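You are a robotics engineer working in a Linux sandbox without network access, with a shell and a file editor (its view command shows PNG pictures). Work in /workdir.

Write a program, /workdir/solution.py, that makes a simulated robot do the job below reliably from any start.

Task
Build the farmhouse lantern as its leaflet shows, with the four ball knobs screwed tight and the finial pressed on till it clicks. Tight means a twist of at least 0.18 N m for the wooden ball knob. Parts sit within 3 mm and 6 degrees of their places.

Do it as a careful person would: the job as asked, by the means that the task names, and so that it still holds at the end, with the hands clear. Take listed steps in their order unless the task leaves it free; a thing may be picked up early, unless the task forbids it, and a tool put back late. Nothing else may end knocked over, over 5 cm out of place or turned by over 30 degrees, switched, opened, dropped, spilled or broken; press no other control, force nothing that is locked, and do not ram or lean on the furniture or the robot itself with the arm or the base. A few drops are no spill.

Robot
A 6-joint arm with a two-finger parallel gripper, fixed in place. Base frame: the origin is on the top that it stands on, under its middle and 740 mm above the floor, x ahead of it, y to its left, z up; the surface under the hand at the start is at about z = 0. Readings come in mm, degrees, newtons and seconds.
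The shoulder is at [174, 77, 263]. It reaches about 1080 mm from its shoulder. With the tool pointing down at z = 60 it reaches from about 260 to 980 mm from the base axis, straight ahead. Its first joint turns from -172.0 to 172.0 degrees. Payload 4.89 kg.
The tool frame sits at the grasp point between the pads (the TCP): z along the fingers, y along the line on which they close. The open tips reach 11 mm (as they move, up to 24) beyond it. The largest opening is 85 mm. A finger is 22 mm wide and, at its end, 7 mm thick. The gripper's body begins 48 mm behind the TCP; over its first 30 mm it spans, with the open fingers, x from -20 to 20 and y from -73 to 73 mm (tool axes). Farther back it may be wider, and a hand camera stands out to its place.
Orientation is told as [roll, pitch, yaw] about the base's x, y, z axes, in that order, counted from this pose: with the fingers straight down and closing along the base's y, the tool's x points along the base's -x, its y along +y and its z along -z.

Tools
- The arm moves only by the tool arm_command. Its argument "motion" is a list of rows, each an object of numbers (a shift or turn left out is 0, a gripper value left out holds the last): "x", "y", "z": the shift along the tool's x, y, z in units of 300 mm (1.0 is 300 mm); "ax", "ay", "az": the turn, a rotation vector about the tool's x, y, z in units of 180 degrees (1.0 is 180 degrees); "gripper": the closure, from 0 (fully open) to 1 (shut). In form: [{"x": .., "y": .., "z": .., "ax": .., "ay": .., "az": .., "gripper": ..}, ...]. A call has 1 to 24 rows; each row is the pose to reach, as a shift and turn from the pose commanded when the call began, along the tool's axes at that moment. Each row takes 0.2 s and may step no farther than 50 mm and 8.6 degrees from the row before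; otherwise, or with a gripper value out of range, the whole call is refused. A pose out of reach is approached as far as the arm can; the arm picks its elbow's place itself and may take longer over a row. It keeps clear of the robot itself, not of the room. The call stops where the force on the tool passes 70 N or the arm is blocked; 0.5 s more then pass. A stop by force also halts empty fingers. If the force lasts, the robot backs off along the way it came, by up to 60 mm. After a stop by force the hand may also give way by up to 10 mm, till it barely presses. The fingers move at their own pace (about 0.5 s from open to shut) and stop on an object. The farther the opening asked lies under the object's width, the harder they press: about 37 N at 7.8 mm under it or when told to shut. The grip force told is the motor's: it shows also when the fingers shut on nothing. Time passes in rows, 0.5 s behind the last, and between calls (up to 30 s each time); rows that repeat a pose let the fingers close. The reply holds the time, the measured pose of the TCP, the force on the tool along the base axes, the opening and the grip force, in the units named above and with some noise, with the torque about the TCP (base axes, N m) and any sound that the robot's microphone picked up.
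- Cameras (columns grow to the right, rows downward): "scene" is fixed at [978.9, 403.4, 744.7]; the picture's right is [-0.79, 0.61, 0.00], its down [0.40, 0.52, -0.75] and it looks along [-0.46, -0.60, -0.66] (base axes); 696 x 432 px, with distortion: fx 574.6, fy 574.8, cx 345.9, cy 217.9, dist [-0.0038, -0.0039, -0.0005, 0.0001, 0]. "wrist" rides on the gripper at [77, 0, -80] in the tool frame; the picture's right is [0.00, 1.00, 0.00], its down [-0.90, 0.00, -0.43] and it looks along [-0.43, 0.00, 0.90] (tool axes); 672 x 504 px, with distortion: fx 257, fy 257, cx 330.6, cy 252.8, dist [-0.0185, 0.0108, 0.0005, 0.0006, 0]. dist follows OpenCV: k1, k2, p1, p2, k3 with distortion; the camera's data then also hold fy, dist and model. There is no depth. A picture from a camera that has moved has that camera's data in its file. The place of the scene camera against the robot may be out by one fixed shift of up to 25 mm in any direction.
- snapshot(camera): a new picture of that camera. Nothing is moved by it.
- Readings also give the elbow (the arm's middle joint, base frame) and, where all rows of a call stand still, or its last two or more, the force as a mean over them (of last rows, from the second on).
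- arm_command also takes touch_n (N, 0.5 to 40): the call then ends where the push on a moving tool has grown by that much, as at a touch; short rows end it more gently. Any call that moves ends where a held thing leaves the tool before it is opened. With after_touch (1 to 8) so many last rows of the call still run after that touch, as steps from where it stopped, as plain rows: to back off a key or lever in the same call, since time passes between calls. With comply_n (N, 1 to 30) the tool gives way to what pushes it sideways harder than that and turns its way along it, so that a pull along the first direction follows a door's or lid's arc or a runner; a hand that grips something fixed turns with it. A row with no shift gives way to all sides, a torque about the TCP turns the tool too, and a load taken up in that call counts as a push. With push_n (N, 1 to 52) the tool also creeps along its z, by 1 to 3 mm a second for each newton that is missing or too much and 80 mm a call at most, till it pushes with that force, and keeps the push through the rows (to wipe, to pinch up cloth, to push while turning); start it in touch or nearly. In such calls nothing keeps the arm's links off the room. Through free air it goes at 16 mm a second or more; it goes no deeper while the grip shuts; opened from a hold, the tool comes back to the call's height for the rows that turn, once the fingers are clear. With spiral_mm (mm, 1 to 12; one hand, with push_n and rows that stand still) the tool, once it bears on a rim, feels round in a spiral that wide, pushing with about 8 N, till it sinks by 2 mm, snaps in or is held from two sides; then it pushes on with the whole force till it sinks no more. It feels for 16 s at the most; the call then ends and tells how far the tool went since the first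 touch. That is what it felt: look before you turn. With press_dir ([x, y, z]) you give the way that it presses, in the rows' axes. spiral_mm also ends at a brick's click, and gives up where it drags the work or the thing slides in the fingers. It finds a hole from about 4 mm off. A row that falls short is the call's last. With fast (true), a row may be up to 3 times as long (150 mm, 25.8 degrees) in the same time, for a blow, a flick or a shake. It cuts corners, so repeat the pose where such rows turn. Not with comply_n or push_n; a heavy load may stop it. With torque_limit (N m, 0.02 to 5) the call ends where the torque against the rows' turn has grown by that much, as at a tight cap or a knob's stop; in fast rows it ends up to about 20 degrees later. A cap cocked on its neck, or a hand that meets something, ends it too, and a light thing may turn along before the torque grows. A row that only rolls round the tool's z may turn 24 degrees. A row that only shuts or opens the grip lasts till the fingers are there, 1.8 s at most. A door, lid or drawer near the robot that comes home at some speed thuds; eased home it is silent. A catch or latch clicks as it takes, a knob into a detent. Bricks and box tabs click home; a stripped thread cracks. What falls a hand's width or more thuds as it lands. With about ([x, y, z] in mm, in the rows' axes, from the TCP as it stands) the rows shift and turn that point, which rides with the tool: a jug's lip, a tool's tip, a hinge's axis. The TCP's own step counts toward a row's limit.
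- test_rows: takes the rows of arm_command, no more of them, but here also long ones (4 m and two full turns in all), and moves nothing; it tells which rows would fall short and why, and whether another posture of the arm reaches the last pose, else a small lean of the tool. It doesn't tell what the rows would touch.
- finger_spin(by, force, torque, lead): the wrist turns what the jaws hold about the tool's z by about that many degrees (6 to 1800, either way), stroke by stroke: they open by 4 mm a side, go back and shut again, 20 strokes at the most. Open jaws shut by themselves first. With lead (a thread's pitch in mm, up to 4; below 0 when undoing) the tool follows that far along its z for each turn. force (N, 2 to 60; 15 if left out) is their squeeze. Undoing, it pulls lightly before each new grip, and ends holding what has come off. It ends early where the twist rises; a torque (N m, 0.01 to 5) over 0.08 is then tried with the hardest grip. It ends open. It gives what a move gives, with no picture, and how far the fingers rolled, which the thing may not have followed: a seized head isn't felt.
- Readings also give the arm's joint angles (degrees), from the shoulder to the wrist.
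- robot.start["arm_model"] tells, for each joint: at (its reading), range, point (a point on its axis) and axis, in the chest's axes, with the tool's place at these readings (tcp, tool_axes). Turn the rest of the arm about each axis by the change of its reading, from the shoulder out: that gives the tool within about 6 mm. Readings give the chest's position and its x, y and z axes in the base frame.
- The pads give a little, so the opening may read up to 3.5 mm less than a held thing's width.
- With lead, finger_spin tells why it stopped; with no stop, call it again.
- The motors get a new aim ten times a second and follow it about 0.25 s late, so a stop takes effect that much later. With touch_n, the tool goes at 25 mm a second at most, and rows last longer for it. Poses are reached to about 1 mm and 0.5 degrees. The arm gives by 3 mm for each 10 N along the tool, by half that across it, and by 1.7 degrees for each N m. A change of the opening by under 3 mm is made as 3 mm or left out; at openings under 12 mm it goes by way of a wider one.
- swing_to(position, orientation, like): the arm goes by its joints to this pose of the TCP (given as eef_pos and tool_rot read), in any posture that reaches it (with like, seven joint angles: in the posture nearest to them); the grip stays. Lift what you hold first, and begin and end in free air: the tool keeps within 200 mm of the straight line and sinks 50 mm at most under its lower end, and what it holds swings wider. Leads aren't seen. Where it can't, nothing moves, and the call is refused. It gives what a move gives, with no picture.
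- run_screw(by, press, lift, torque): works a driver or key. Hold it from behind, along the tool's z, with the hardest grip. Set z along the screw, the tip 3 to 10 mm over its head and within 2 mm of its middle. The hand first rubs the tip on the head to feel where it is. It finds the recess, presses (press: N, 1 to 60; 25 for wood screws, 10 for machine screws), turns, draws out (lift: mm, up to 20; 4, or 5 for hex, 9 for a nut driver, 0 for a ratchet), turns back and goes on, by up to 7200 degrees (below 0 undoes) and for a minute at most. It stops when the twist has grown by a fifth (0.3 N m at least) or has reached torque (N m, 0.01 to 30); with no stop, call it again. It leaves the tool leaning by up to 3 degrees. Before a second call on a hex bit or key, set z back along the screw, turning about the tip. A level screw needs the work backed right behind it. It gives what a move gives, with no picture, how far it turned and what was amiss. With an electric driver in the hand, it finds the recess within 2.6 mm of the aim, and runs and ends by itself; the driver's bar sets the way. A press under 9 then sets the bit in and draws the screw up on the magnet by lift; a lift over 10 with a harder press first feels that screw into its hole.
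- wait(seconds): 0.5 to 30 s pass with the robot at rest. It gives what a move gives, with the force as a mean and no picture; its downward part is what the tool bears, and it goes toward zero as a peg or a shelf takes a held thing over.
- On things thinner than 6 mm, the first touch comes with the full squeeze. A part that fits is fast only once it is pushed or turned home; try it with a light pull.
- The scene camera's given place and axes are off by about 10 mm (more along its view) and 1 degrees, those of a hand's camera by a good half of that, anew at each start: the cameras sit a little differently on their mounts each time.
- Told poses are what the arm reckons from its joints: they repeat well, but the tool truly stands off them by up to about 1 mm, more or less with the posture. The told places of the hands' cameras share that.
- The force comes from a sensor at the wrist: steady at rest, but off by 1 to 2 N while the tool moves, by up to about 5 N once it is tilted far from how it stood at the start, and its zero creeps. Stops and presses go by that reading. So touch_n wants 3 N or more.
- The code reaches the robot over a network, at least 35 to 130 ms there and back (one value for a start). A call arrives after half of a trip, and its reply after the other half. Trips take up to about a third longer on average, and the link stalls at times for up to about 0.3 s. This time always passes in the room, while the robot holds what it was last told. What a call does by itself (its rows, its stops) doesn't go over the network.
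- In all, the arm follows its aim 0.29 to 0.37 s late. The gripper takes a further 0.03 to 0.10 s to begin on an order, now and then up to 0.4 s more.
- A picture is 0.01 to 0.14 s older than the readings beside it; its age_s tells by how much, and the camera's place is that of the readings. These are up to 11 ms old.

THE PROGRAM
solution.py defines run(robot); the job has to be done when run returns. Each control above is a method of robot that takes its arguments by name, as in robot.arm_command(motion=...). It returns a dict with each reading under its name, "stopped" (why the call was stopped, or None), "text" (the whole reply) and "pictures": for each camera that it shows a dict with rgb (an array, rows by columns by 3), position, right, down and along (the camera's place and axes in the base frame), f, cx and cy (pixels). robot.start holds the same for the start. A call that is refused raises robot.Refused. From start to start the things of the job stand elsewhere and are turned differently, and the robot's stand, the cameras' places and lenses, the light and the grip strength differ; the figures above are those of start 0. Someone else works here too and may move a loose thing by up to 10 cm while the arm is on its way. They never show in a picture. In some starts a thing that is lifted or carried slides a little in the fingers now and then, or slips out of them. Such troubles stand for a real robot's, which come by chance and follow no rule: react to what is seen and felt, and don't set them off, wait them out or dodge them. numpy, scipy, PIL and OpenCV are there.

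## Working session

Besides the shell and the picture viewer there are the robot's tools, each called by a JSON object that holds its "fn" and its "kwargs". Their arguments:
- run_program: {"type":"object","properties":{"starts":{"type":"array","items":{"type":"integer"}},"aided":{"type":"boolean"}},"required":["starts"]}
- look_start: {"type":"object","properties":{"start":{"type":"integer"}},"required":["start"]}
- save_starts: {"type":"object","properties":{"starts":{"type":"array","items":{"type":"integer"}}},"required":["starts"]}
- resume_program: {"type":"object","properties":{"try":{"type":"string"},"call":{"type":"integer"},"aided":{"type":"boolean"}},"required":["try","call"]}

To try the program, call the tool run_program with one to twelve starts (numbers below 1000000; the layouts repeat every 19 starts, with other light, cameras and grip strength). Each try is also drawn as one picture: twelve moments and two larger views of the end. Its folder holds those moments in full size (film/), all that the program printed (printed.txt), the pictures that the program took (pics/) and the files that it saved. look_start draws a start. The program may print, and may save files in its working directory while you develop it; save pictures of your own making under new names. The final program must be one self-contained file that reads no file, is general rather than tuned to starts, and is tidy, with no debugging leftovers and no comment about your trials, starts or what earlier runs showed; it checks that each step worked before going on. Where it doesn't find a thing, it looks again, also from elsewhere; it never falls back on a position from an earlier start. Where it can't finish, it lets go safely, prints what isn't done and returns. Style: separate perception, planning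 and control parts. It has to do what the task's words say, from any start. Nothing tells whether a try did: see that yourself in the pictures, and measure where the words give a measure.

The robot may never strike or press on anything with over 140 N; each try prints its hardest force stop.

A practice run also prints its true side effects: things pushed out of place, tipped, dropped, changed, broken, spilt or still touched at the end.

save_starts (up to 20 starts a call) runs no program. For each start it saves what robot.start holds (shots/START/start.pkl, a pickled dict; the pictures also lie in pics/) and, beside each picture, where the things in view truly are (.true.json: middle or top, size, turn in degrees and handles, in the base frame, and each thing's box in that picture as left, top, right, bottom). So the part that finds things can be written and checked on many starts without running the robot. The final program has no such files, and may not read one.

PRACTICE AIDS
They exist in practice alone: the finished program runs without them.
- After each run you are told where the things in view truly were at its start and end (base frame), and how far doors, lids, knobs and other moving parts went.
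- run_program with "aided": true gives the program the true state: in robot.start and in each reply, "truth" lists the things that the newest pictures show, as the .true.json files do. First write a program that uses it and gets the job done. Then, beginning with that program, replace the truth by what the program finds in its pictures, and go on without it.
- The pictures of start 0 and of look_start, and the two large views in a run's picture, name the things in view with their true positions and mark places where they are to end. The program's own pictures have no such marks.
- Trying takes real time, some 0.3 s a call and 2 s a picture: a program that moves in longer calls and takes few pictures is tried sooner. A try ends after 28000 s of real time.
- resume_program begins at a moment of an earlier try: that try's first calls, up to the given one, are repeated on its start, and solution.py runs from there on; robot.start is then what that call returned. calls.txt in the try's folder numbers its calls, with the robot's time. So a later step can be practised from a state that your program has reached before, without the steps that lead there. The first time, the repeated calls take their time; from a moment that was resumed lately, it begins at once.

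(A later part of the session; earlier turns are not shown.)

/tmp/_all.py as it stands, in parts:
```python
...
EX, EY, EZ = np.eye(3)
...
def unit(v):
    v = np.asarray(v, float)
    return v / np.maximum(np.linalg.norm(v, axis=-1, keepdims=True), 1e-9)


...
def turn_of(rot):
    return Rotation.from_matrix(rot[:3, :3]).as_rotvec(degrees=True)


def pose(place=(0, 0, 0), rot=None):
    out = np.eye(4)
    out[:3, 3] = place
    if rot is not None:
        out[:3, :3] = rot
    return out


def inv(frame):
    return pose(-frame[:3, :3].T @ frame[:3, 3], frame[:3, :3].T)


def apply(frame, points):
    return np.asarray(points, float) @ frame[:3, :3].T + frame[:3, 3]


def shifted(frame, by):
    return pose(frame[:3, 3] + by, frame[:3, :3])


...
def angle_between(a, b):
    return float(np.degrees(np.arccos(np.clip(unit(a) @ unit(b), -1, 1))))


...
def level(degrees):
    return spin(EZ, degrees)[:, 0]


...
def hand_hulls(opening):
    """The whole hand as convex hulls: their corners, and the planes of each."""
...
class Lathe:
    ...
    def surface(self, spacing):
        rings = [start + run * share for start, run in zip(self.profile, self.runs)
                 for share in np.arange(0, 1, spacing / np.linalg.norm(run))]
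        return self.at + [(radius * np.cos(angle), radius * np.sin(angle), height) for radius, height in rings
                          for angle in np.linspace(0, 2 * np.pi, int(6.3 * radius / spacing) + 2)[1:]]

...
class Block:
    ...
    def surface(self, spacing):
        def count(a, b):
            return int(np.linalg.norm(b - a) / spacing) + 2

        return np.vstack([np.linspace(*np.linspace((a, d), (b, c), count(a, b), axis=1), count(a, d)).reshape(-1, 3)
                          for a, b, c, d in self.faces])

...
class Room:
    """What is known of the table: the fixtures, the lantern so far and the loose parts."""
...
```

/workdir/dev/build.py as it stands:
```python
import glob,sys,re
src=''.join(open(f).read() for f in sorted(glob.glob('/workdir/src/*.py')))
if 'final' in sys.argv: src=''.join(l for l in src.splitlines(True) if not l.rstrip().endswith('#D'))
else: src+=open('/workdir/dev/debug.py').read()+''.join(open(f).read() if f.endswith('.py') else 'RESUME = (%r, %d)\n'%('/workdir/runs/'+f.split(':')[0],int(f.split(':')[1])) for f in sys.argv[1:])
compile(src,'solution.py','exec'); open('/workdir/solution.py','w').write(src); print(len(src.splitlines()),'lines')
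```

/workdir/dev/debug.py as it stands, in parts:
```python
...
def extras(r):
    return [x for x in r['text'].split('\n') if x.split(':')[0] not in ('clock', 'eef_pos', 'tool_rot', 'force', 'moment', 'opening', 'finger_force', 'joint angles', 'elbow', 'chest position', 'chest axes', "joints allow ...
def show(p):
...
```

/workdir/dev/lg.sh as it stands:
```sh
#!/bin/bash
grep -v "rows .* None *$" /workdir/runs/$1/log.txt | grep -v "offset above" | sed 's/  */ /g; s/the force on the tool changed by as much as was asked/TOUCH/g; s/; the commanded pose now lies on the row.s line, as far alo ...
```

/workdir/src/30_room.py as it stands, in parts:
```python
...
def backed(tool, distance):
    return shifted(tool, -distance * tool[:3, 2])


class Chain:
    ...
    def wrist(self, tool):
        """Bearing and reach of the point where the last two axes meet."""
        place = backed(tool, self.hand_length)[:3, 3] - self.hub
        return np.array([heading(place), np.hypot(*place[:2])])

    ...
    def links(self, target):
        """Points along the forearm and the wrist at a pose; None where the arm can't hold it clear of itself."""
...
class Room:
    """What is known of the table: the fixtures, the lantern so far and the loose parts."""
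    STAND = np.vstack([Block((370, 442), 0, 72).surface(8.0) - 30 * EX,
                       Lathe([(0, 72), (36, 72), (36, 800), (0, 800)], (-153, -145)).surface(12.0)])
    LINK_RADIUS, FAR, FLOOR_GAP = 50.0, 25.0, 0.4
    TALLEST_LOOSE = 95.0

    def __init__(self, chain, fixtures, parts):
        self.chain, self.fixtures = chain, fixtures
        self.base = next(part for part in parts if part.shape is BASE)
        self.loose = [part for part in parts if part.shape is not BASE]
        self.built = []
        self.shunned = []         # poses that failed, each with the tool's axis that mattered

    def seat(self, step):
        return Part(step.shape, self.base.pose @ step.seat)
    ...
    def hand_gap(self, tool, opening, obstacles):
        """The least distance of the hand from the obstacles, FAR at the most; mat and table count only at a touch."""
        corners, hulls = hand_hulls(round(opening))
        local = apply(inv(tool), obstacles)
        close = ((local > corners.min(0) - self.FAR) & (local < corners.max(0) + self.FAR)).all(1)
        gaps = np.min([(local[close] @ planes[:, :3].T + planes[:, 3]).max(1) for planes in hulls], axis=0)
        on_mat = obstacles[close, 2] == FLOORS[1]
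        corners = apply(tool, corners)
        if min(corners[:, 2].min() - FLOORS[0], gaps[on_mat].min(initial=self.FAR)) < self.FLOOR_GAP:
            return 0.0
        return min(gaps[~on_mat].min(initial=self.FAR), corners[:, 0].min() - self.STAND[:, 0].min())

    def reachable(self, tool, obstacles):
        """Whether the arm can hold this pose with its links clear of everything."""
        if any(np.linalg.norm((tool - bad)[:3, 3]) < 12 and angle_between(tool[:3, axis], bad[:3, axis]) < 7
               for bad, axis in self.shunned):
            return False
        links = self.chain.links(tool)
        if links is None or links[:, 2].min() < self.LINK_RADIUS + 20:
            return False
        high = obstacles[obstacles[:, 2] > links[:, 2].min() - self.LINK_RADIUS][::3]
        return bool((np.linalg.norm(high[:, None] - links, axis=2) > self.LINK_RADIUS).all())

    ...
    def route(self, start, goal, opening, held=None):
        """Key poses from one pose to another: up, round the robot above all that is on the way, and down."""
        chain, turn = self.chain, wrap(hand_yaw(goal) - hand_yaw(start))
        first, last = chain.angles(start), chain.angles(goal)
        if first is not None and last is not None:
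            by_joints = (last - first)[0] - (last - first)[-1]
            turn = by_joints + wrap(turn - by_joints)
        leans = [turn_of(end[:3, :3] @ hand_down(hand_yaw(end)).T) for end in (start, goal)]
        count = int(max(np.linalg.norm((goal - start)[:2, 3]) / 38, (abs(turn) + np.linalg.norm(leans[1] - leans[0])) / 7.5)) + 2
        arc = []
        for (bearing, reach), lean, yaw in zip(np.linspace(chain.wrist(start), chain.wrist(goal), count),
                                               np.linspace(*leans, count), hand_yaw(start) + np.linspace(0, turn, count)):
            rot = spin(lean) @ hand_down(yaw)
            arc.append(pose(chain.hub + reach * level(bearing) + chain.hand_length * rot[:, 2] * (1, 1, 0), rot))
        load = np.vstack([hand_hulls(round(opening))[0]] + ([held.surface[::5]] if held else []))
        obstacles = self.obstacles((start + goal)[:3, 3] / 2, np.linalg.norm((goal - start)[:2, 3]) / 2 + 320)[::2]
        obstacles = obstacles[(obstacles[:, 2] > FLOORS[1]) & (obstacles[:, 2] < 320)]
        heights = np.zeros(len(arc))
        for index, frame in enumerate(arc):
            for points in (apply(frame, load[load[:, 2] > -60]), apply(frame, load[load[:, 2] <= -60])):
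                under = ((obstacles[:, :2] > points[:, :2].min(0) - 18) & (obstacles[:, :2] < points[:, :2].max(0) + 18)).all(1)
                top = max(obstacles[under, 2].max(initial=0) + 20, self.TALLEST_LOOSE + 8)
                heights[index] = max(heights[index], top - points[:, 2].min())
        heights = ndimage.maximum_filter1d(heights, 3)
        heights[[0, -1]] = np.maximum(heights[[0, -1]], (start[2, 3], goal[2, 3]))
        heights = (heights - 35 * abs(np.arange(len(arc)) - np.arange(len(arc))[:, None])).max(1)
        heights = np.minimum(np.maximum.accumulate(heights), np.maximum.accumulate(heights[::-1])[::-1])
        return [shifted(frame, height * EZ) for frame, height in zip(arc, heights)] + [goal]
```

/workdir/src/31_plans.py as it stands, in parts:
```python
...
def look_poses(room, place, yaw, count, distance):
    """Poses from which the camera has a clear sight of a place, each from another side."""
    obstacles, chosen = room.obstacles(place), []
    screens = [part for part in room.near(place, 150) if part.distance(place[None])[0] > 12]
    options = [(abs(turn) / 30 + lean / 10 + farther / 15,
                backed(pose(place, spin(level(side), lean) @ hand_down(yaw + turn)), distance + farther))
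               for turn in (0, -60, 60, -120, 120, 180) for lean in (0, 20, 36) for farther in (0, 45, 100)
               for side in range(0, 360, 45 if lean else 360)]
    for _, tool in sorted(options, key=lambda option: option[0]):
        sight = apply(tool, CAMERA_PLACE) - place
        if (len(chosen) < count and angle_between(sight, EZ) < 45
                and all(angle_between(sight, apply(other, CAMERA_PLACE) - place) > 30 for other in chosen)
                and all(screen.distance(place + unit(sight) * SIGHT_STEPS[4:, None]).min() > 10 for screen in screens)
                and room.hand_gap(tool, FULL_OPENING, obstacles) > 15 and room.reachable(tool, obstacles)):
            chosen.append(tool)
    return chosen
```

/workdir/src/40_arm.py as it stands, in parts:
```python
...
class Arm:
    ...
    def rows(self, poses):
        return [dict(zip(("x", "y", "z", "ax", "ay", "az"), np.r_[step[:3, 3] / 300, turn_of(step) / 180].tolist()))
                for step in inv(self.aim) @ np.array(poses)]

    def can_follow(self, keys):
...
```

View /workdir/start0/pics/000_scene.png

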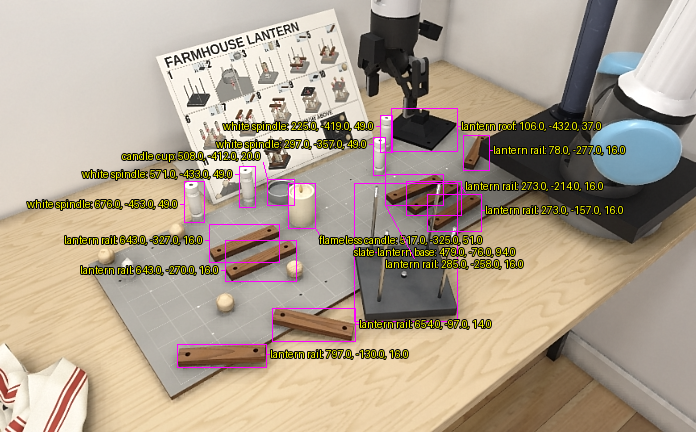

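```bash
cd /workdir && python - <<'E'
import re
def sub(f,a,b,n=1):
    s=open(f).read(); assert a in s,(f,a); open(f,'w').write(s.replace(a,b) if n==0 else s.replace(a,b,n))
sub('src/40_arm.py','''        return [dict(zip(("x", "y", "z", "ax", "ay", "az"), np.r_[step[:3, 3] / 300, turn_of(step) / 180].tolist()))
                for step in inv(self.aim) @ np.array(poses)]
''','''        rows, turn = [], np.zeros(3)
        for step in inv(self.aim) @ np.array(poses):
            short = turn_of(step)
            turn = min((short, short - 360 * unit(short)), key=lambda option: np.linalg.norm(option - turn))
            rows.append(dict(zip(("x", "y", "z", "ax", "ay", "az"), np.r_[step[:3, 3] / 300, turn / 180].tolist())))
        return rows
''')
sub('src/30_room.py','''    TALLEST_LOOSE = 95.0
''','''    TALLEST_LOOSE = 95.0
    WALLS = np.array([-215.0, -660.0])      # the arm stays at greater x and y than these
''')
sub('src/30_room.py','corners[:, 0].min() - self.STAND[:, 0].min())','(corners[:, :2] - self.WALLS).min())')
sub('src/30_room.py','if links is None or links[:, 2].min() < self.LINK_RADIUS + 20:','if links is None or (links - (*self.WALLS, 20)).min() < self.LINK_RADIUS:')
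sub('src/30_room.py','''        arc = []
        for (bearing''','''        load = np.vstack([hand_hulls(round(opening))[0]] + ([held.surface[::5]] if held else []))
        arc = []
        for (bearing''')
sub('src/30_room.py','''            arc.append(pose(chain.hub + reach * level(bearing) + chain.hand_length * rot[:, 2] * (1, 1, 0), rot))
        load = np.vstack([hand_hulls(round(opening))[0]] + ([held.surface[::5]] if held else []))
''','''            wrist = chain.hub + reach * level(bearing)
            wrist[1] = max(wrist[1], min(backed(end, chain.hand_length)[1, 3] for end in (start, goal)) - 15)
            frame = pose(wrist + chain.hand_length * rot[:, 2] * (1, 1, 0), rot)
            arc.append(shifted(frame, (*np.maximum(self.WALLS - apply(frame, load)[:, :2].min(0), 0), 0)))
''')
sub('src/31_plans.py','abs(turn) / 30 + lean / 10','abs(turn) / 15 + lean / 10')
sub('src/31_plans.py','for turn in (0, -60, 60, -120, 120, 180) for lean','for turn in (0, -45, 45, -90, 90, -135, 135, 180) for lean')
sub('src/31_plans.py','angle_between(sight, EZ) < 45','angle_between(sight, EZ) < 48')
sub('src/31_plans.py','- place) > 30 for other','- place) > 25 for other')
sub('dev/debug.py',"""'mean force')] or ''""","""'mean force') and not x.startswith(('hardest', 'stops so far'))] or ''""")
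E
tail -5 runs/013_start4/log.txt | cut -c1-400; python dev/build.py 013_start4:357
```

```text
[369] rows 2 0 {} [ 247.1 -371.9   37. ] err [ 0.24 -0.37  0.23 -0.16 -0.19  0.11] F [0.7, 0.7, 3.5] op 23.9 None ['hardest press of base, trunk or arm so far: 72 N', 'stops so far: 1']
[370] rows 4 None {} [ 247.4 -371.8   61.7] err [ 0.54 -0.27 -0.07 -0.06 -0.1   0.01] F [0.6, 0.2, -0.9] op 23.9 None ['hardest press of base, trunk or arm so far: 72 N', 'stops so far: 1']
[371] test would fall short: row 10, 11, 12, 13, 14 (row 10: joint 6 at its end (1 is at the shoulder); short by 6.0 mm and 102.0 degrees; another posture of the arm reaches the last pose) [ 386.47 -246.64  166.25]
[371] TROUBLE a pose is out of the robot's reach
[371] END real 336.54 cpu 83.84
1702 lines
```

{"fn": "resume_program", "kwargs": {"try": "013_start4", "call": 357}}

```text
start 4: the program ran to its end; ended at 1658 s after 355 calls; force stops 0; side effects: none; picture: runs/014_start4/film.png
truly, at the start (base frame, mm): slate lantern base middle [437.0, -246.0, 98.0], turned -180.0 degrees; candle cup middle [482.0, -401.0, 20.0], turned -180.0 degrees; flameless candle middle [392.0, -401.0, 51.0], turned -180.0 degrees; lantern rail middle [286.0, -122.0, 16.0], turned 39.0 degrees; lantern rail middle [756.0, -172.0, 16.0], turned -3.0 degrees; lantern rail middle [274.0, -216.0, 16.0], turned 5.0 degrees; lantern rail middle [622.0, -217.0, 16.0], turned 177.0 degrees; white spindle middle [322.0, -435.0, 49.0], turned -54.0 degrees; white spindle middle [552.0, -442.0, 49.0], turned -51.0 degrees; white spindle middle [228.0, -455.0, 49.0], turned 74.0 degrees; white spindle middle [653.0, -450.0, 49.0], turned 111.0 degrees; lantern rail middle [97.0, -318.0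, 16.0], turned -16.0 degrees; lantern rail middle [622.0, -274.0, 16.0], turned 176.0 degrees; lantern rail middle [247.0, -371.0, 16.0], turned 177.0 degrees; lantern rail middle [662.0, -357.0, 16.0], turned -137.0 degrees; lantern roof middle [84.0, -439.0, 37.0], turned 90.0 degrees
truly, at the end (base frame, mm): slate lantern base middle [436.0, -246.0, 98.0], turned 180.0 degrees; candle cup middle [436.0, -246.0, 42.0], turned -180.0 degrees; flameless candle middle [436.0, -246.0, 85.0], turned -179.0 degrees; lantern rail middle [436.0, -296.0, 160.0], turned 0.0 degrees; lantern rail middle [485.0, -246.0, 146.0], turned -90.0 degrees; lantern rail middle [436.0, -296.0, 38.0], turned 0.0 degrees; lantern rail middle [385.0, -246.0, 52.0], turned 90.0 degrees; white spindle middle [485.0, -296.0, 99.0], turned -25.0 degrees; white spindle middle [485.0, -197.0, 99.0], turned 74.0 degrees; white spindle middle [386.0, -196.0, 99.0], turned 111.0 degrees; lantern rail middle [436.0, -197.0, 160.0], turned 0.0 degrees; lantern rail middle [436.0, -196.0, 38.0], turned -180.0 degrees; lantern rail middle [386.0, -246.0, 146.0], turned 90.0 degrees; lantern rail middle [485.0, -246.0, 52.0], turned -90.0 degrees; lantern roof middle [435.0, -246.0, 195.0], turned 90.0 degrees; wooden ball knob middle [386.0, -196.0, 190.0], turned 8.0 degrees
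```

```bash
cd /workdir && dev/lg.sh 014_start4 420 | sed -n '/===== 14/,$p' | head -120; head -3 runs/014_start4/log.txt | cut -c1-300
```

```text
[479] ===== 14 roof [ 0. 0. 158.] clock 705.1
[485] examine roof [ 84.5 -438.9 37.1] tilt 0.1 hd 0.0 sc 0.75 -> roof [ 84.3 -439. 37.3] tilt 0.2 hd 0.0 sc 0.76 2
[485] plan roof [ 84.3 -439. 37.3] tilt 0.2 hd 0.0 sc 0.76 merit 14 lean 0 None
[488] pregrasp roof [ 84.3 -439. 37.3] tilt 0.2 hd 0.0 sc 0.76 -> roof [ 84.4 -439.1 37.3] tilt 0.2 hd 0.1 sc 0.69
[496] sight held 0.71 [ 0.31 0.29 53.08] [ 0.12 0.29 -0.08] [ 0.02 -0.15 -0.02] base 0.40 [-0.61 -0.72 0.05] [ 0.08 0.95 -0.43]
[498] rows 7 None {'touch_n': 5} [ 437.1 -246.6 221.3] err [-0.04 0.12 3.4 -0.08 0.07 -0.01] F [0.5, 0.3, -1.2] op 31.9 stopped in row 7: TOUCH ["stopped in row 7: TOUCH; the commanded pose now lies on the row's line, as far along as the tool got"]
[498] left 1.4 rise 20.0 [-0.16 0.04 1.4 ]
[501] placed 0.68 [ 0.58 0.13 -0.34] 0.85
[501] ===== 15 knob [ 50. 50. 166.] clock 735.2
[510] examine knob [ 825.7 -431.8 24.6] tilt 0.0 hd -0.0 sc 0.73 -> knob [ 825.4 -431.5 24.5] tilt 0.0 hd -0.0 sc 0.66 3
[510] plan knob [ 825.4 -431.5 24.5] tilt 0.0 hd -0.0 sc 0.66 merit 14 lean 0 None
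[513] pregrasp knob [ 825.4 -431.5 24.5] tilt 0.0 hd -0.0 sc 0.66 -> knob [ 825.3 -431.5 24.3] tilt 0.0 hd 0.0 sc 0.71
[521] sight held 0.69 [-0.04 0.33 33.73] [-0.12 0.33 -0.19] [ 0.04 0.73 -0. ] base 0.60 [0.84 0.47 0. ] [ 0. -0.05 0.5 ]
[523] rows 5 None {'touch_n': 5} [ 486.9 -196. 214.6] err [-0.13 0.32 8.89 0.2 0.12 0.18] F [-1.6, 3.7, 1.2] op 27.6 stopped in row 4: TOUCH ["stopped in row 4: TOUCH; the commanded pose now lies on the row's line, as far along as the tool got"]
[523] left 6.89 rise 12.0 [-0.35 0.43 6.89]
[524] spin {'by': 1440, 'force': 15, 'torque': 0.25, 'lead': 1.0} [ 487.5 -195.8 211. ] -194.3 F [0.6, 0.3, -0.1] M [-0.07, 0.1, -0.01] op 41.6 None ['fingers rolled: 1140.0', 'strokes: 7']
[524] left 3.3
[526] spin {'by': 1440, 'force': 15, 'torque': 0.25, 'lead': 1.0} [ 486.4 -195.6 208.9] -194.3 F [0.7, 0.3, -0.6] M [-0.06, 0.1, -0.02] op 41.6 None ['fingers rolled: 900.0', 'strokes: 6']
[526] left 1.18
[528] spin {'by': 1440, 'force': 15, 'torque': 0.25, 'lead': 1.0} [ 486.7 -196.1 208.7] -118.61 F [1.0, 0.4, -0.4] M [-0.1, 0.14, -0.01] op 42.0 the twist at the wrist rose to the torque asked for ['fingers rolled: 141.0', 'strokes: 3', 'stopped: the twist at the wrist rose to the torque asked for']
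[528] left 0.99
[532] placed 0.88 [ 0.02 -0.2 0.31] 0.21
[532] ===== 16 knob [-50. 50. 166.] clock 920.6
[541] examine knob [577.4 -61.4 14.4] tilt 0.0 hd 0.0 sc 0.49 -> knob [576.9 -61.1 12.3] tilt 0.0 hd 0.0 sc 0.48 3
[541] plan knob [576.9 -61.1 12.3] tilt 0.0 hd 0.0 sc 0.48 merit 14 lean 0 None
[544] pregrasp knob [576.9 -61.1 12.3] tilt 0.0 hd 0.0 sc 0.48 -> knob [578. -62.8 12.2] tilt 0.0 hd 0.0 sc 0.50
[552] sight held 0.68 [ 1.26 0.3 30.76] [ 1.33 0.3 -2.89] [ 0.04 1.45 -0. ] base 0.67 [ 0.56 0.32 -0.05] [-0.08 -0.58 -0. ]
[554] rows 5 None {'touch_n': 5} [ 387.6 -196.6 211.4] err [ 0.17 -0.22 7.62 -0.15 0. 0.07] F [0.7, -0.1, 0.7] op 27.6 stopped in row 5: TOUCH ["stopped in row 5: TOUCH; the commanded pose now lies on the row's line, as far along as the tool got"]
[554] left 5.62 rise 12.0 [ 0.12 -0.32 5.62]
[555] spin {'by': 1440, 'force': 15, 'torque': 0.25, 'lead': 1.0} [ 386.8 -195.3 208. ] -200.01 F [0.6, 0.3, -0.4] M [-0.08, 0.11, -0.02] op 41.6 None ['fingers rolled: 1040.0', 'strokes: 7']
[555] left 2.22
[557] spin {'by': 1440, 'force': 15, 'torque': 0.25, 'lead': 1.0} [ 386.1 -194.7 204.8] -200.09 F [0.2, -0.1, -0.2] M [-0.01, 0.03, -0.01] op 41.6 None ['fingers rolled: 1080.0', 'strokes: 7']
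[557] left -0.98
[559] spin {'by': 1440, 'force': 15, 'torque': 0.25, 'lead': 1.0} [ 386.1 -194.4 204.5] -116.4 F [0.1, -0.2, -0.1] M [-0.01, 0.01, -0.01] op 41.6 the twist at the wrist rose to the torque asked for ['fingers rolled: 82.0', 'strokes: 3', 'stopped: the twist at the wrist rose to the torque asked for']
[559] left -1.28
[563] placed 0.82 [-1.22 0.4 -0.18] 1.28
[563] ===== 17 knob [-50. -50. 166.] clock 1107.7
[572] examine knob [ 890.5 -277.2 17.1] tilt 0.0 hd -0.0 sc 0.54 -> knob [ 893.9 -276.4 13.9] tilt 90.4 hd 5.9 sc 0.64 3
[572] plan knob [ 893.9 -276.4 13.9] tilt 90.4 hd 5.9 sc 0.64 merit 17 lean 0 knob [ 734. -237.5 22.9] tilt 90.4 hd 35.9 sc 0.00
[575] pregrasp knob [ 893.9 -276.4 13.9] tilt 90.4 hd 5.9 sc 0.64 -> knob [ 893.8 -276.9 13.8] tilt 90.5 hd 7.4 sc 0.58
[582] rows 7 None {'touch_n': 4} [ 733.9 -237.5 39.7] err [-0.03 -0.18 2.58 -0.26 0.12 -0. ] F [0.7, 0.2, 0.8] op 30.0 stopped in row 7: TOUCH ["stopped in row 7: TOUCH; the commanded pose now lies on the row's line, as far along as the tool got"]
[582] down [-0.03 -0.18 -1.42]
[593] examine knob [681.2 -15.6 13.2] tilt 0.0 hd 0.0 sc 0.45 -> knob [681.2 -16. 13.3] tilt 0.0 hd 0.0 sc 0.48 3
[593] plan knob [681.2 -16. 13.3] tilt 0.0 hd 0.0 sc 0.48 merit 14 lean 0 None
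[596] pregrasp knob [681.2 -16. 13.3] tilt 0.0 hd 0.0 sc 0.48 -> knob [681.4 -16.4 13.3] tilt 0.1 hd 0.0 sc 0.44
[604] sight held 0.65 [ 0.4 0.33 33.07] [ 0.27 0.33 -1.34] [ 0.03 1.29 -0. ] base 0.62 [-1.25 0.6 0.03] [-0.01 -0.03 -0.4 ]
[606] rows 5 None {'touch_n': 5} [ 385.9 -295. 213.7] err [-0.22 -0.64 7.42 -0.17 -0.01 -0.22] F [0.2, 0.0, 0.8] op 27.6 stopped in row 5: TOUCH ["stopped in row 5: TOUCH; the commanded pose now lies on the row's line, as far along as the tool got"]
[606] left 5.42 rise 12.0 [-0.26 -0.75 5.42]
[607] spin {'by': 1440, 'force': 15, 'torque': 0.25, 'lead': 1.0} [ 385.9 -295.1 210. ] -211.1 F [0.8, -0.1, -0.2] M [-0.03, 0.11, 0.0] op 41.6 None ['fingers rolled: 990.0', 'strokes: 7']
[607] left 1.72
[609] spin {'by': 1440, 'force': 15, 'torque': 0.25, 'lead': 1.0} [ 385.8 -295.3 207. ] -211.3 F [0.7, -0.4, -0.6] M [0.02, 0.11, -0.01] op 41.6 None ['fingers rolled: 900.0', 'strokes: 6']
[609] left -1.28
[611] spin {'by': 1440, 'force': 15, 'torque': 0.25, 'lead': 1.0} [ 385.3 -295.4 205.5] -110.5 F [0.9, -0.1, -0.5] M [-0.01, 0.14, 0.02] op 41.6 the twist at the wrist rose to the torque asked for ['fingers rolled: 299.0', 'strokes: 5', 'stopped: the twist at the wrist rose to the torque asked for']
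[611] left -2.78
[615] placed 0.76 [-0.63 -0.54 -0.64] 1.16
[615] ===== 18 knob [ 50. -50. 166.] clock 1342.5
[624] examine knob [ 734. -237.5 22.9] tilt 90.4 hd 35.9 sc 1.00 -> knob [ 733.2 -236.3 23.2] tilt 90.0 hd 21.8 sc 0.77 3
[624] plan knob [ 733.2 -236.3 23.2] tilt 90.0 hd 21.8 sc 0.77 merit 19 lean 40 knob [ 734. -237.5 24. ] tilt 0.0 hd 60.0 sc 0.00
[627] pregrasp knob [ 733.2 -236.3 23.2] tilt 90.0 hd 21.8 sc 0.77 -> knob [ 732.8 -236.1 23.1] tilt 90.0 hd 21.4 sc 0.69
[635] rows 7 None {'touch_n': 4} [ 727.2 -249.3 38.3] err [0.19 0.3 5.24 0.13 0.07 0.05] F [1.2, 1.0, 1.1] op 27.6 stopped in row 7: TOUCH ["stopped in row 7: TOUCH; the commanded pose now lies on the row's line, as far along as the tool got"]
[635] down [0.19 0.3 1.24]
[646] examine knob [ 734. -237.5 24. ] tilt 0.0 hd -0.0 sc 1.00 -> knob [ 735. -236.3 23.9] tilt 0.0 hd -0.0 sc 0.71 3
[646] plan knob [ 735. -236.3 23.9] tilt 0.0 hd -0.0 sc 0.71 merit 14 lean 0 None
[649] pregrasp knob [ 735. -236.3 23.9] tilt 0.0 hd -0.0 sc 0.71 -> knob [ 735. -236.4 23.7] tilt 0.1 hd 0.0 sc 0.69
[657] sight held 0.67 [-0.22 0.28 33.27] [ 0.32 0.28 -0.87] [ 0.04 0.67 -0. ] base 0.48 [-0.21 0.16 0.03] [ 0.03 -0.01 -0.18]
[659] rows 5 None {'touch_n': 5} [ 485.4 -294.9 214.1] err [ 0.09 -0.12 8.19 0.03 -0.07 -0.04] F [1.0, -1.0, 0.3] op 27.2 stopped in row 4: TOUCH ["stopped in row 4: TOUCH; the commanded pose now lies on the row's line, as far along as the tool got"]
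[659] left 6.19 rise 12.0 [ 0.08 -0.12 6.19]
[660] spin {'by': 1440, 'force': 15, 'torque': 0.25, 'lead': 1.0} [ 485. -296.4 211.2] -199.9 F [0.6, 0.5, 0.3] M [-0.1, 0.09, 0.01] op 41.6 None ['fingers rolled: 1040.0', 'strokes: 7']
[660] left 3.29
[662] spin {'by': 1440, 'force': 15, 'torque': 0.25, 'lead': 1.0} [ 485.7 -296.2 209.7] -199.9 F [0.3, 0.6, 0.1] M [-0.12, 0.05, 0.01] op 41.6 None ['fingers rolled: 900.0', 'strokes: 6']
[662] left 1.79
[664] spin {'by': 1440, 'force': 15, 'torque': 0.25, 'lead': 1.0} [ 485.7 -296.6 209.2] -266.2 F [0.5, 0.9, 0.0] M [-0.14, 0.08, 0.01] op 41.6 the twist at the wrist rose to the torque asked for ['fingers rolled: 421.0', 'strokes: 7', 'stopped: the twist at the wrist rose to the torque asked for']
[664] left 1.29
[668] placed 0.88 [-0.49 -0.48 -0.74] 0.55
[668] ===== 19 finial [ 0. 0. 206.] clock 1591.0
[674] examine finial [ 907.3 -246.5 11.9] tilt 87.9 hd -134.4 sc 0.73 -> finial [ 907.9 -246.3 10.8] tilt 90.9 hd -133.7 sc 0.73 2
[674] plan finial [ 907.9 -246.3 10.8] tilt 90.9 hd -133.7 sc 0.73 merit 17 lean 35 finial [ 759. -162.5 30. ] tilt 0.0 hd -120.0 sc 0.00
[677] pregrasp finial [ 907.9 -246.3 10.8] tilt 90.9 hd -133.7 sc 0.73 -> finial [ 908.2 -245.6 10.9] tilt 90.9 hd -134.2 sc 0.64
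[684] rows 7 None {'touch_n': 4} [ 767.6 -148. 34.8] err [ 0.02 -0.35 4.89 -0.34 0.13 -0.02] F [1.4, 0.2, 1.4] op 22.0 stopped in row 7: TOUCH ["stopped in row 7: TOUCH; the commanded pose now lies on the row's line, as far along as the tool got"]
[684] down [ 0.02 -0.35 0.89]
[692] examine finial [ 759. -162.5 30. ] tilt 0.0 hd -0.0 sc 1.00 -> finial [ 757.9 -164.2 31.1] tilt 0.0 hd -0.0 sc 0.64 2
[692] plan finial [ 757.9 -164.2 31.1] tilt 0.0 hd -0.0 sc 0.64 merit 14 lean 0 None
[695] pregrasp finial [ 757.9 -164.2 31.1] tilt 0.0 hd -0.0 sc 0.64 -> finial [ 757.9 -164.2 31. ] tilt 0.2 hd -0.0 sc 0.51
[703] sight held 0.83 [ 0.78 0.21 28.12] [ 0.52 0.21 -0.08] [-0.14 0.21 0. ] base 0.66 [ 0.79 -1.62 -0.03] [0. 0.01 0.24]
[705] rows 5 None {'touch_n': 5} [ 437.5 -246.1 251.3] err [-0.15 -0.21 10.37 -0.11 -0.05 -0.27] F [0.6, 0.1, 0.9] op 22.0 stopped in row 3: TOUCH ["stopped in row 3: TOUCH; the commanded pose now lies on the row's line, as far along as the tool got"]
[705] left 8.36 rise 8.0 [-0.19 -0.27 8.36]
[706] left 8.36
[707] left 6.07
[708] left -2.13
[709] left -4.23
[710] rows 2 32.0 {} [ 438.6 -246.6 239. ] err [ 0.1 0. 0.3 0.17 -0.1 0. ] F [0.5, 0.4, 0.1] op 32.5 None ['heard: thud']
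[712] placed 0.19 [-0.44 -0.24 -0.01] 1.68
[712] END real 880.17 cpu 24.88
[357] ===== 10 rail [-50.   0. 130.] clock 527.0
[359] rows 11 85.3 {} [ 247.4 -371.8  163.6] err [ 0.2   0.01 -0.02  0.24  0.14  0.  ] F [0.5, 0.6, -0.1] op 85.1 None 
[362] rows 9 85.3 {} [ 185.7 -433.3  135.4] err [-0.4  -0.39 -0.15 -0.25  0.08 -0.12] F [0.7, 1.3, 0.7] op 85.1 None 
```

View /workdir/runs/014_start4/film.png

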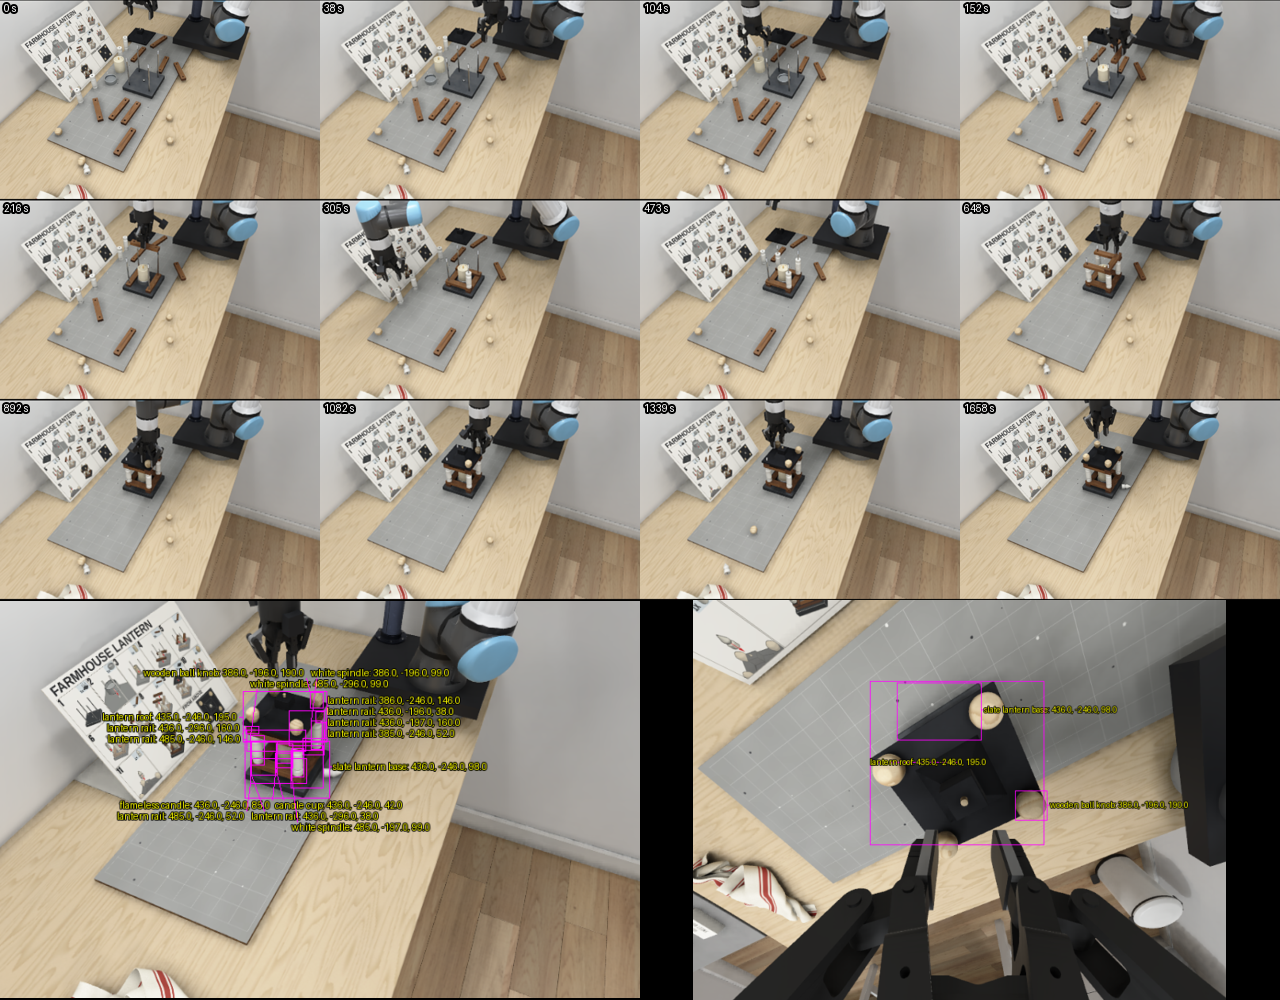

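```bash
cd /workdir && grep -E "^\[(69[5-9]|70[0-9]|71[0-9])\]" runs/014_start4/log.txt | sed 's/  */ /g' | cut -c1-260; ls runs/014_start4 | grep ck | tr '\n' ' '; python - <<'E'
import cv2,numpy as np
a=cv2.imread('/workdir/runs/014_start4/sk703.jpg');b=cv2.imread('/workdir/runs/014_start4/sk695.jpg')
cv2.imwrite('/workdir/v/a.png',np.hstack([a[300:900,370:970],b[300:900,370:970]]))
E
```

```text
[695] pregrasp finial [ 757.9 -164.2 31.1] tilt 0.0 hd -0.0 sc 0.64 -> finial [ 757.9 -164.2 31. ] tilt 0.2 hd -0.0 sc 0.51
[696] rows 3 None {} [ 757.8 -164.2 73.5] err [-0.22 -0.09 -0.12 -0.04 -0. 0.1 ] F [0.7, 0.6, 0.1] op 40.9 None 
[697] rows 5 None {'touch_n': 5} [ 758. -163.9 38.2] err [ 0.1 0.26 -0.42 -0.04 -0. 0.1 ] F [0.6, 0.3, 0.2] op 40.9 None 
[698] rows 2 0 {} [ 758. -163.9 38.2] err [ 0.07 0.19 -0.32 -0.02 -0. 0.05] F [0.7, 0.5, 0.0] op 22.0 None 
[699] rows 4 None {} [ 757.7 -163.7 63.1] err [-0.23 0.39 -0.42 -0.02 -0. 0.05] F [0.8, 0.2, -0.5] op 22.0 None 
[701] rows 16 None {} [ 436.5 -244.2 278.8] err [-0.23 0.3 -0.24 0.17 0.21 -0.04] F [0.8, 0.6, -0.5] op 22.0 None 
[702] rows 3 None {} [ 437.1 -245.4 279.6] err [ 0.37 -0.9 0.56 0.17 0.21 -0.04] F [0.9, 0.9, -0.5] op 22.0 None 
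[703] sight held 0.83 [ 0.78 0.21 28.12] [ 0.52 0.21 -0.08] [-0.14 0.21 0. ] base 0.66 [ 0.79 -1.62 -0.03] [0. 0.01 0.24]
[704] rows 4 None {} [ 437.4 -246. 256.3] err [-0.34 -0.13 0.37 -0.11 -0.05 -0.27] F [0.4, 0.4, 0.2] op 22.0 None 
[704] offset above [-0.32 -0.18 13.36] 0
[705] rows 5 None {'touch_n': 5} [ 437.5 -246.1 251.3] err [-0.15 -0.21 10.37 -0.11 -0.05 -0.27] F [0.6, 0.1, 0.9] op 22.0 stopped in row 3: the force on the tool changed by as much as was asked; the commanded pose now lies on the row's line, as far along as t
[705] left 8.36 rise 8.0 [-0.19 -0.27 8.36]
[706] rows 8 None {'push_n': 10} [ 437.5 -246.1 251.3] err [0. 0. 0. 0. 0. 0.] F [-1.3, 2.4, 10.8] op 22.0 None 
[706] left 8.36
[707] rows 8 None {'push_n': 20} [ 437.8 -246.4 249. ] err [ 0.3 -0.3 -2.3 0. 0. 0. ] F [-2.0, 3.3, 17.9] op 22.0 None 
[707] left 6.07
[708] rows 8 None {'push_n': 30} [ 437.9 -246.3 240.8] err [ 0.1 0.1 -8.2 -0.09 0.05 -0. ] F [-3.2, 5.8, 28.3] op 21.7 None 
[708] left -2.13
[709] rows 8 None {'push_n': 36} [ 438.5 -246.6 238.7] err [ 0.6 -0.3 -2.1 0. 0. 0. ] F [-3.3, 3.8, 36.0] op 21.7 None 
[709] left -4.23
[710] rows 2 32.0 {} [ 438.6 -246.6 239. ] err [ 0.1 0. 0.3 0.17 -0.1 0. ] F [0.5, 0.4, 0.1] op 32.5 None ['heard: thud']
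[711] rows 5 None {} [ 438. -245.5 294.8] err [ -0.62 0.89 -13.9 0.17 -0.1 0. ] F [1.0, 0.3, -0.5] op 32.5 None 
[712] placed 0.19 [-0.44 -0.24 -0.01] 1.68
[712] END real 880.17 cpu 24.88
ck.pkl ck357.pkl ck385.pkl ck417.pkl ck439.pkl ck479.pkl ck501.pkl ck532.pkl ck563.pkl ck615.pkl ck668.pkl 
```

View /workdir/v/a.png

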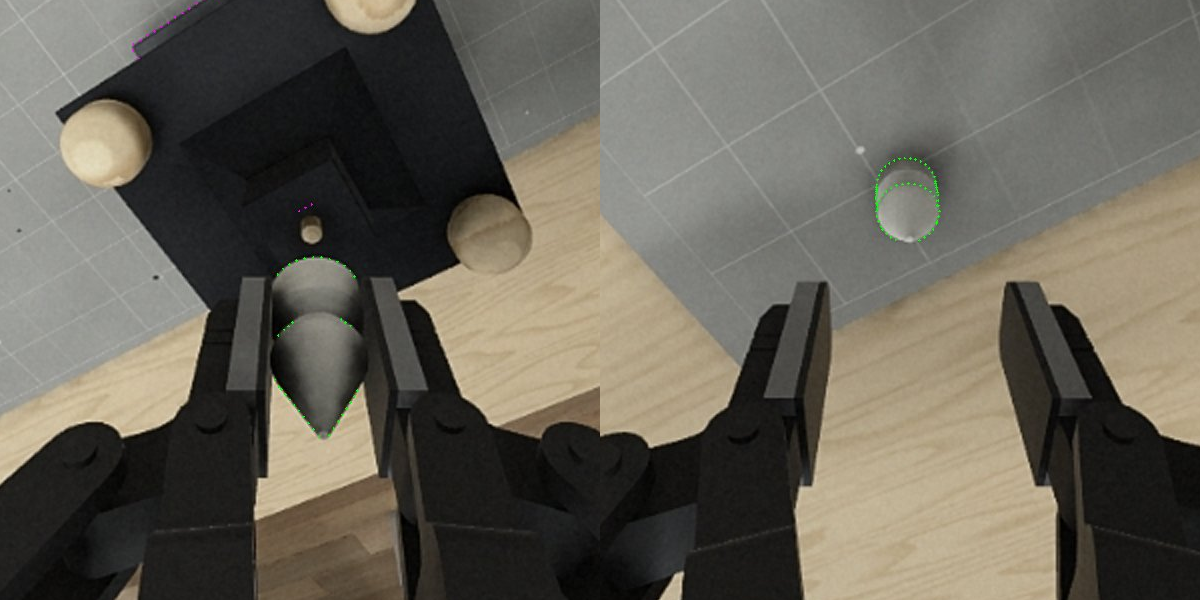

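```bash
cd /workdir && ls -l --time-style=full-iso runs/007_*/log.pkl runs/007_*/film.png | awk '{print $7,$9}' | cut -c1-8,19- | sort; python - <<'E'
import pickle,cv2,numpy as np
s,c=pickle.load(open('/workdir/runs/014_start4/calls.pkl','rb'))
for i in (523,525,527):
    print(i,c[i][0],c[i][2]['text'].replace('\n',' | ')[:900])
print(c[707][2]['text'].replace('\n',' | '))
E
```

```text
00:00:00 runs/007_start10/film.png
00:00:00 runs/007_start11/film.png
00:00:00 runs/007_start12/film.png
00:00:00 runs/007_start13/film.png
00:00:00 runs/007_start14/film.png
00:00:00 runs/007_start15/film.png
00:00:00 runs/007_start16/film.png
00:00:00 runs/007_start17/film.png
00:00:00 runs/007_start18/film.png
13:26:08 runs/007_start16/log.pkl
13:26:09 runs/007_start15/log.pkl
13:26:10 runs/007_start17/log.pkl
13:26:10 runs/007_start18/log.pkl
13:26:21 runs/007_start13/log.pkl
13:26:22 runs/007_start10/log.pkl
13:26:23 runs/007_start12/log.pkl
13:26:23 runs/007_start14/log.pkl
13:26:34 runs/007_start11/log.pkl
523 finger_spin clock: 830.6 | eef_pos: [487.5, -195.8, 211.0] | tool_rot: [-0.4, 0.0, 165.7] | force: [0.6, 0.3, -0.1] | mean force: [0.67, 0.24, -0.12] | moment: [-0.07, 0.1, -0.01] | opening: 41.6 | finger_force: 0.0 | joint angles: [-41.4, 4.8, 0.0, 121.7, 126.3, 89.6, 152.9] | elbow: [91.0, -18.0, 687.0] | chest position: [-0.1, -0.0, 262.9] | chest axes: [[1.0, 0.0, 0.0], [0.0, 1.0, 0.0], [0.0, 0.0, 1.0]] | hardest press of base, trunk or arm so far: 72 N | stops so far: 1 | fingers rolled: 1140.0 | strokes: 7
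525 finger_spin clock: 891.9 | eef_pos: [486.4, -195.6, 208.9] | tool_rot: [-0.1, 0.9, 165.7] | force: [0.7, 0.3, -0.6] | mean force: [0.94, 0.36, -0.59] | moment: [-0.06, 0.1, -0.02] | opening: 41.6 | finger_force: 0.1 | joint angles: [-41.5, 4.5, 0.0, 122.7, 127.9, 89.5, 152.8] | elbow: [89.9, -17.1, 686.9] | chest position: [-0.1, -0.0, 262.9] | chest axes: [[1.0, 0.0, 0.0], [0.0, 1.0, 0.0], [0.0, 0.0, 1.0]] | hardest press of base, trunk or arm so far: 72 N | stops so far: 1 | fingers rolled: 900.0 | strokes: 6
527 finger_spin clock: 917.5 | eef_pos: [486.7, -196.1, 208.7] | tool_rot: [0.5, 0.6, -118.6] | force: [1.0, 0.4, -0.4] | mean force: [0.96, 0.38, -0.41] | moment: [-0.1, 0.14, -0.01] | opening: 42.0 | finger_force: 0.1 | joint angles: [-41.6, 4.7, 0.0, 122.4, 127.4, 89.3, 77.0] | elbow: [90.9, -18.0, 687.1] | chest position: [-0.1, -0.0, 262.9] | chest axes: [[1.0, 0.0, 0.0], [0.0, 1.0, 0.0], [0.0, 0.0, 1.0]] | hardest press of base, trunk or arm so far: 72 N | stops so far: 1 | fingers rolled: 141.0 | strokes: 3 | stopped: the twist at the wrist rose to the torque asked for
clock: 1651.7 | eef_pos: [437.9, -246.3, 240.8] | tool_rot: [0.0, 0.2, 59.6] | force: [-3.2, 5.8, 28.3] | mean force: [-2.85, 4.7, 23.94] | moment: [0.01, 0.33, 0.01] | opening: 21.7 | finger_force: 34.3 | joint angles: [-50.3, -0.4, 0.0, 122.0, 121.7, 90.2, -109.9] | elbow: [63.1, 7.0, 687.8] | joints allow a turn about the tool's z of: [280.0, -60.0] | chest position: [-0.2, 0.1, 262.9] | chest axes: [[1.0, 0.0, 0.0004], [0.0, 1.0, -0.0003], [-0.0004, 0.0003, 1.0]] | hardest press of base, trunk or arm so far: 72 N | stops so far: 1
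```

```bash
cd /workdir && python - <<'E'
import cv2,numpy as np
ims=[cv2.imread('/workdir/runs/014_start4/sk%d.jpg'%k)[200:800,300:1050] for k in (496,521,604,657)]
cv2.imwrite('/workdir/v/a.png',np.vstack([np.hstack(ims[:2]),np.hstack(ims[2:])]))
E
```

```text
(no output)
```

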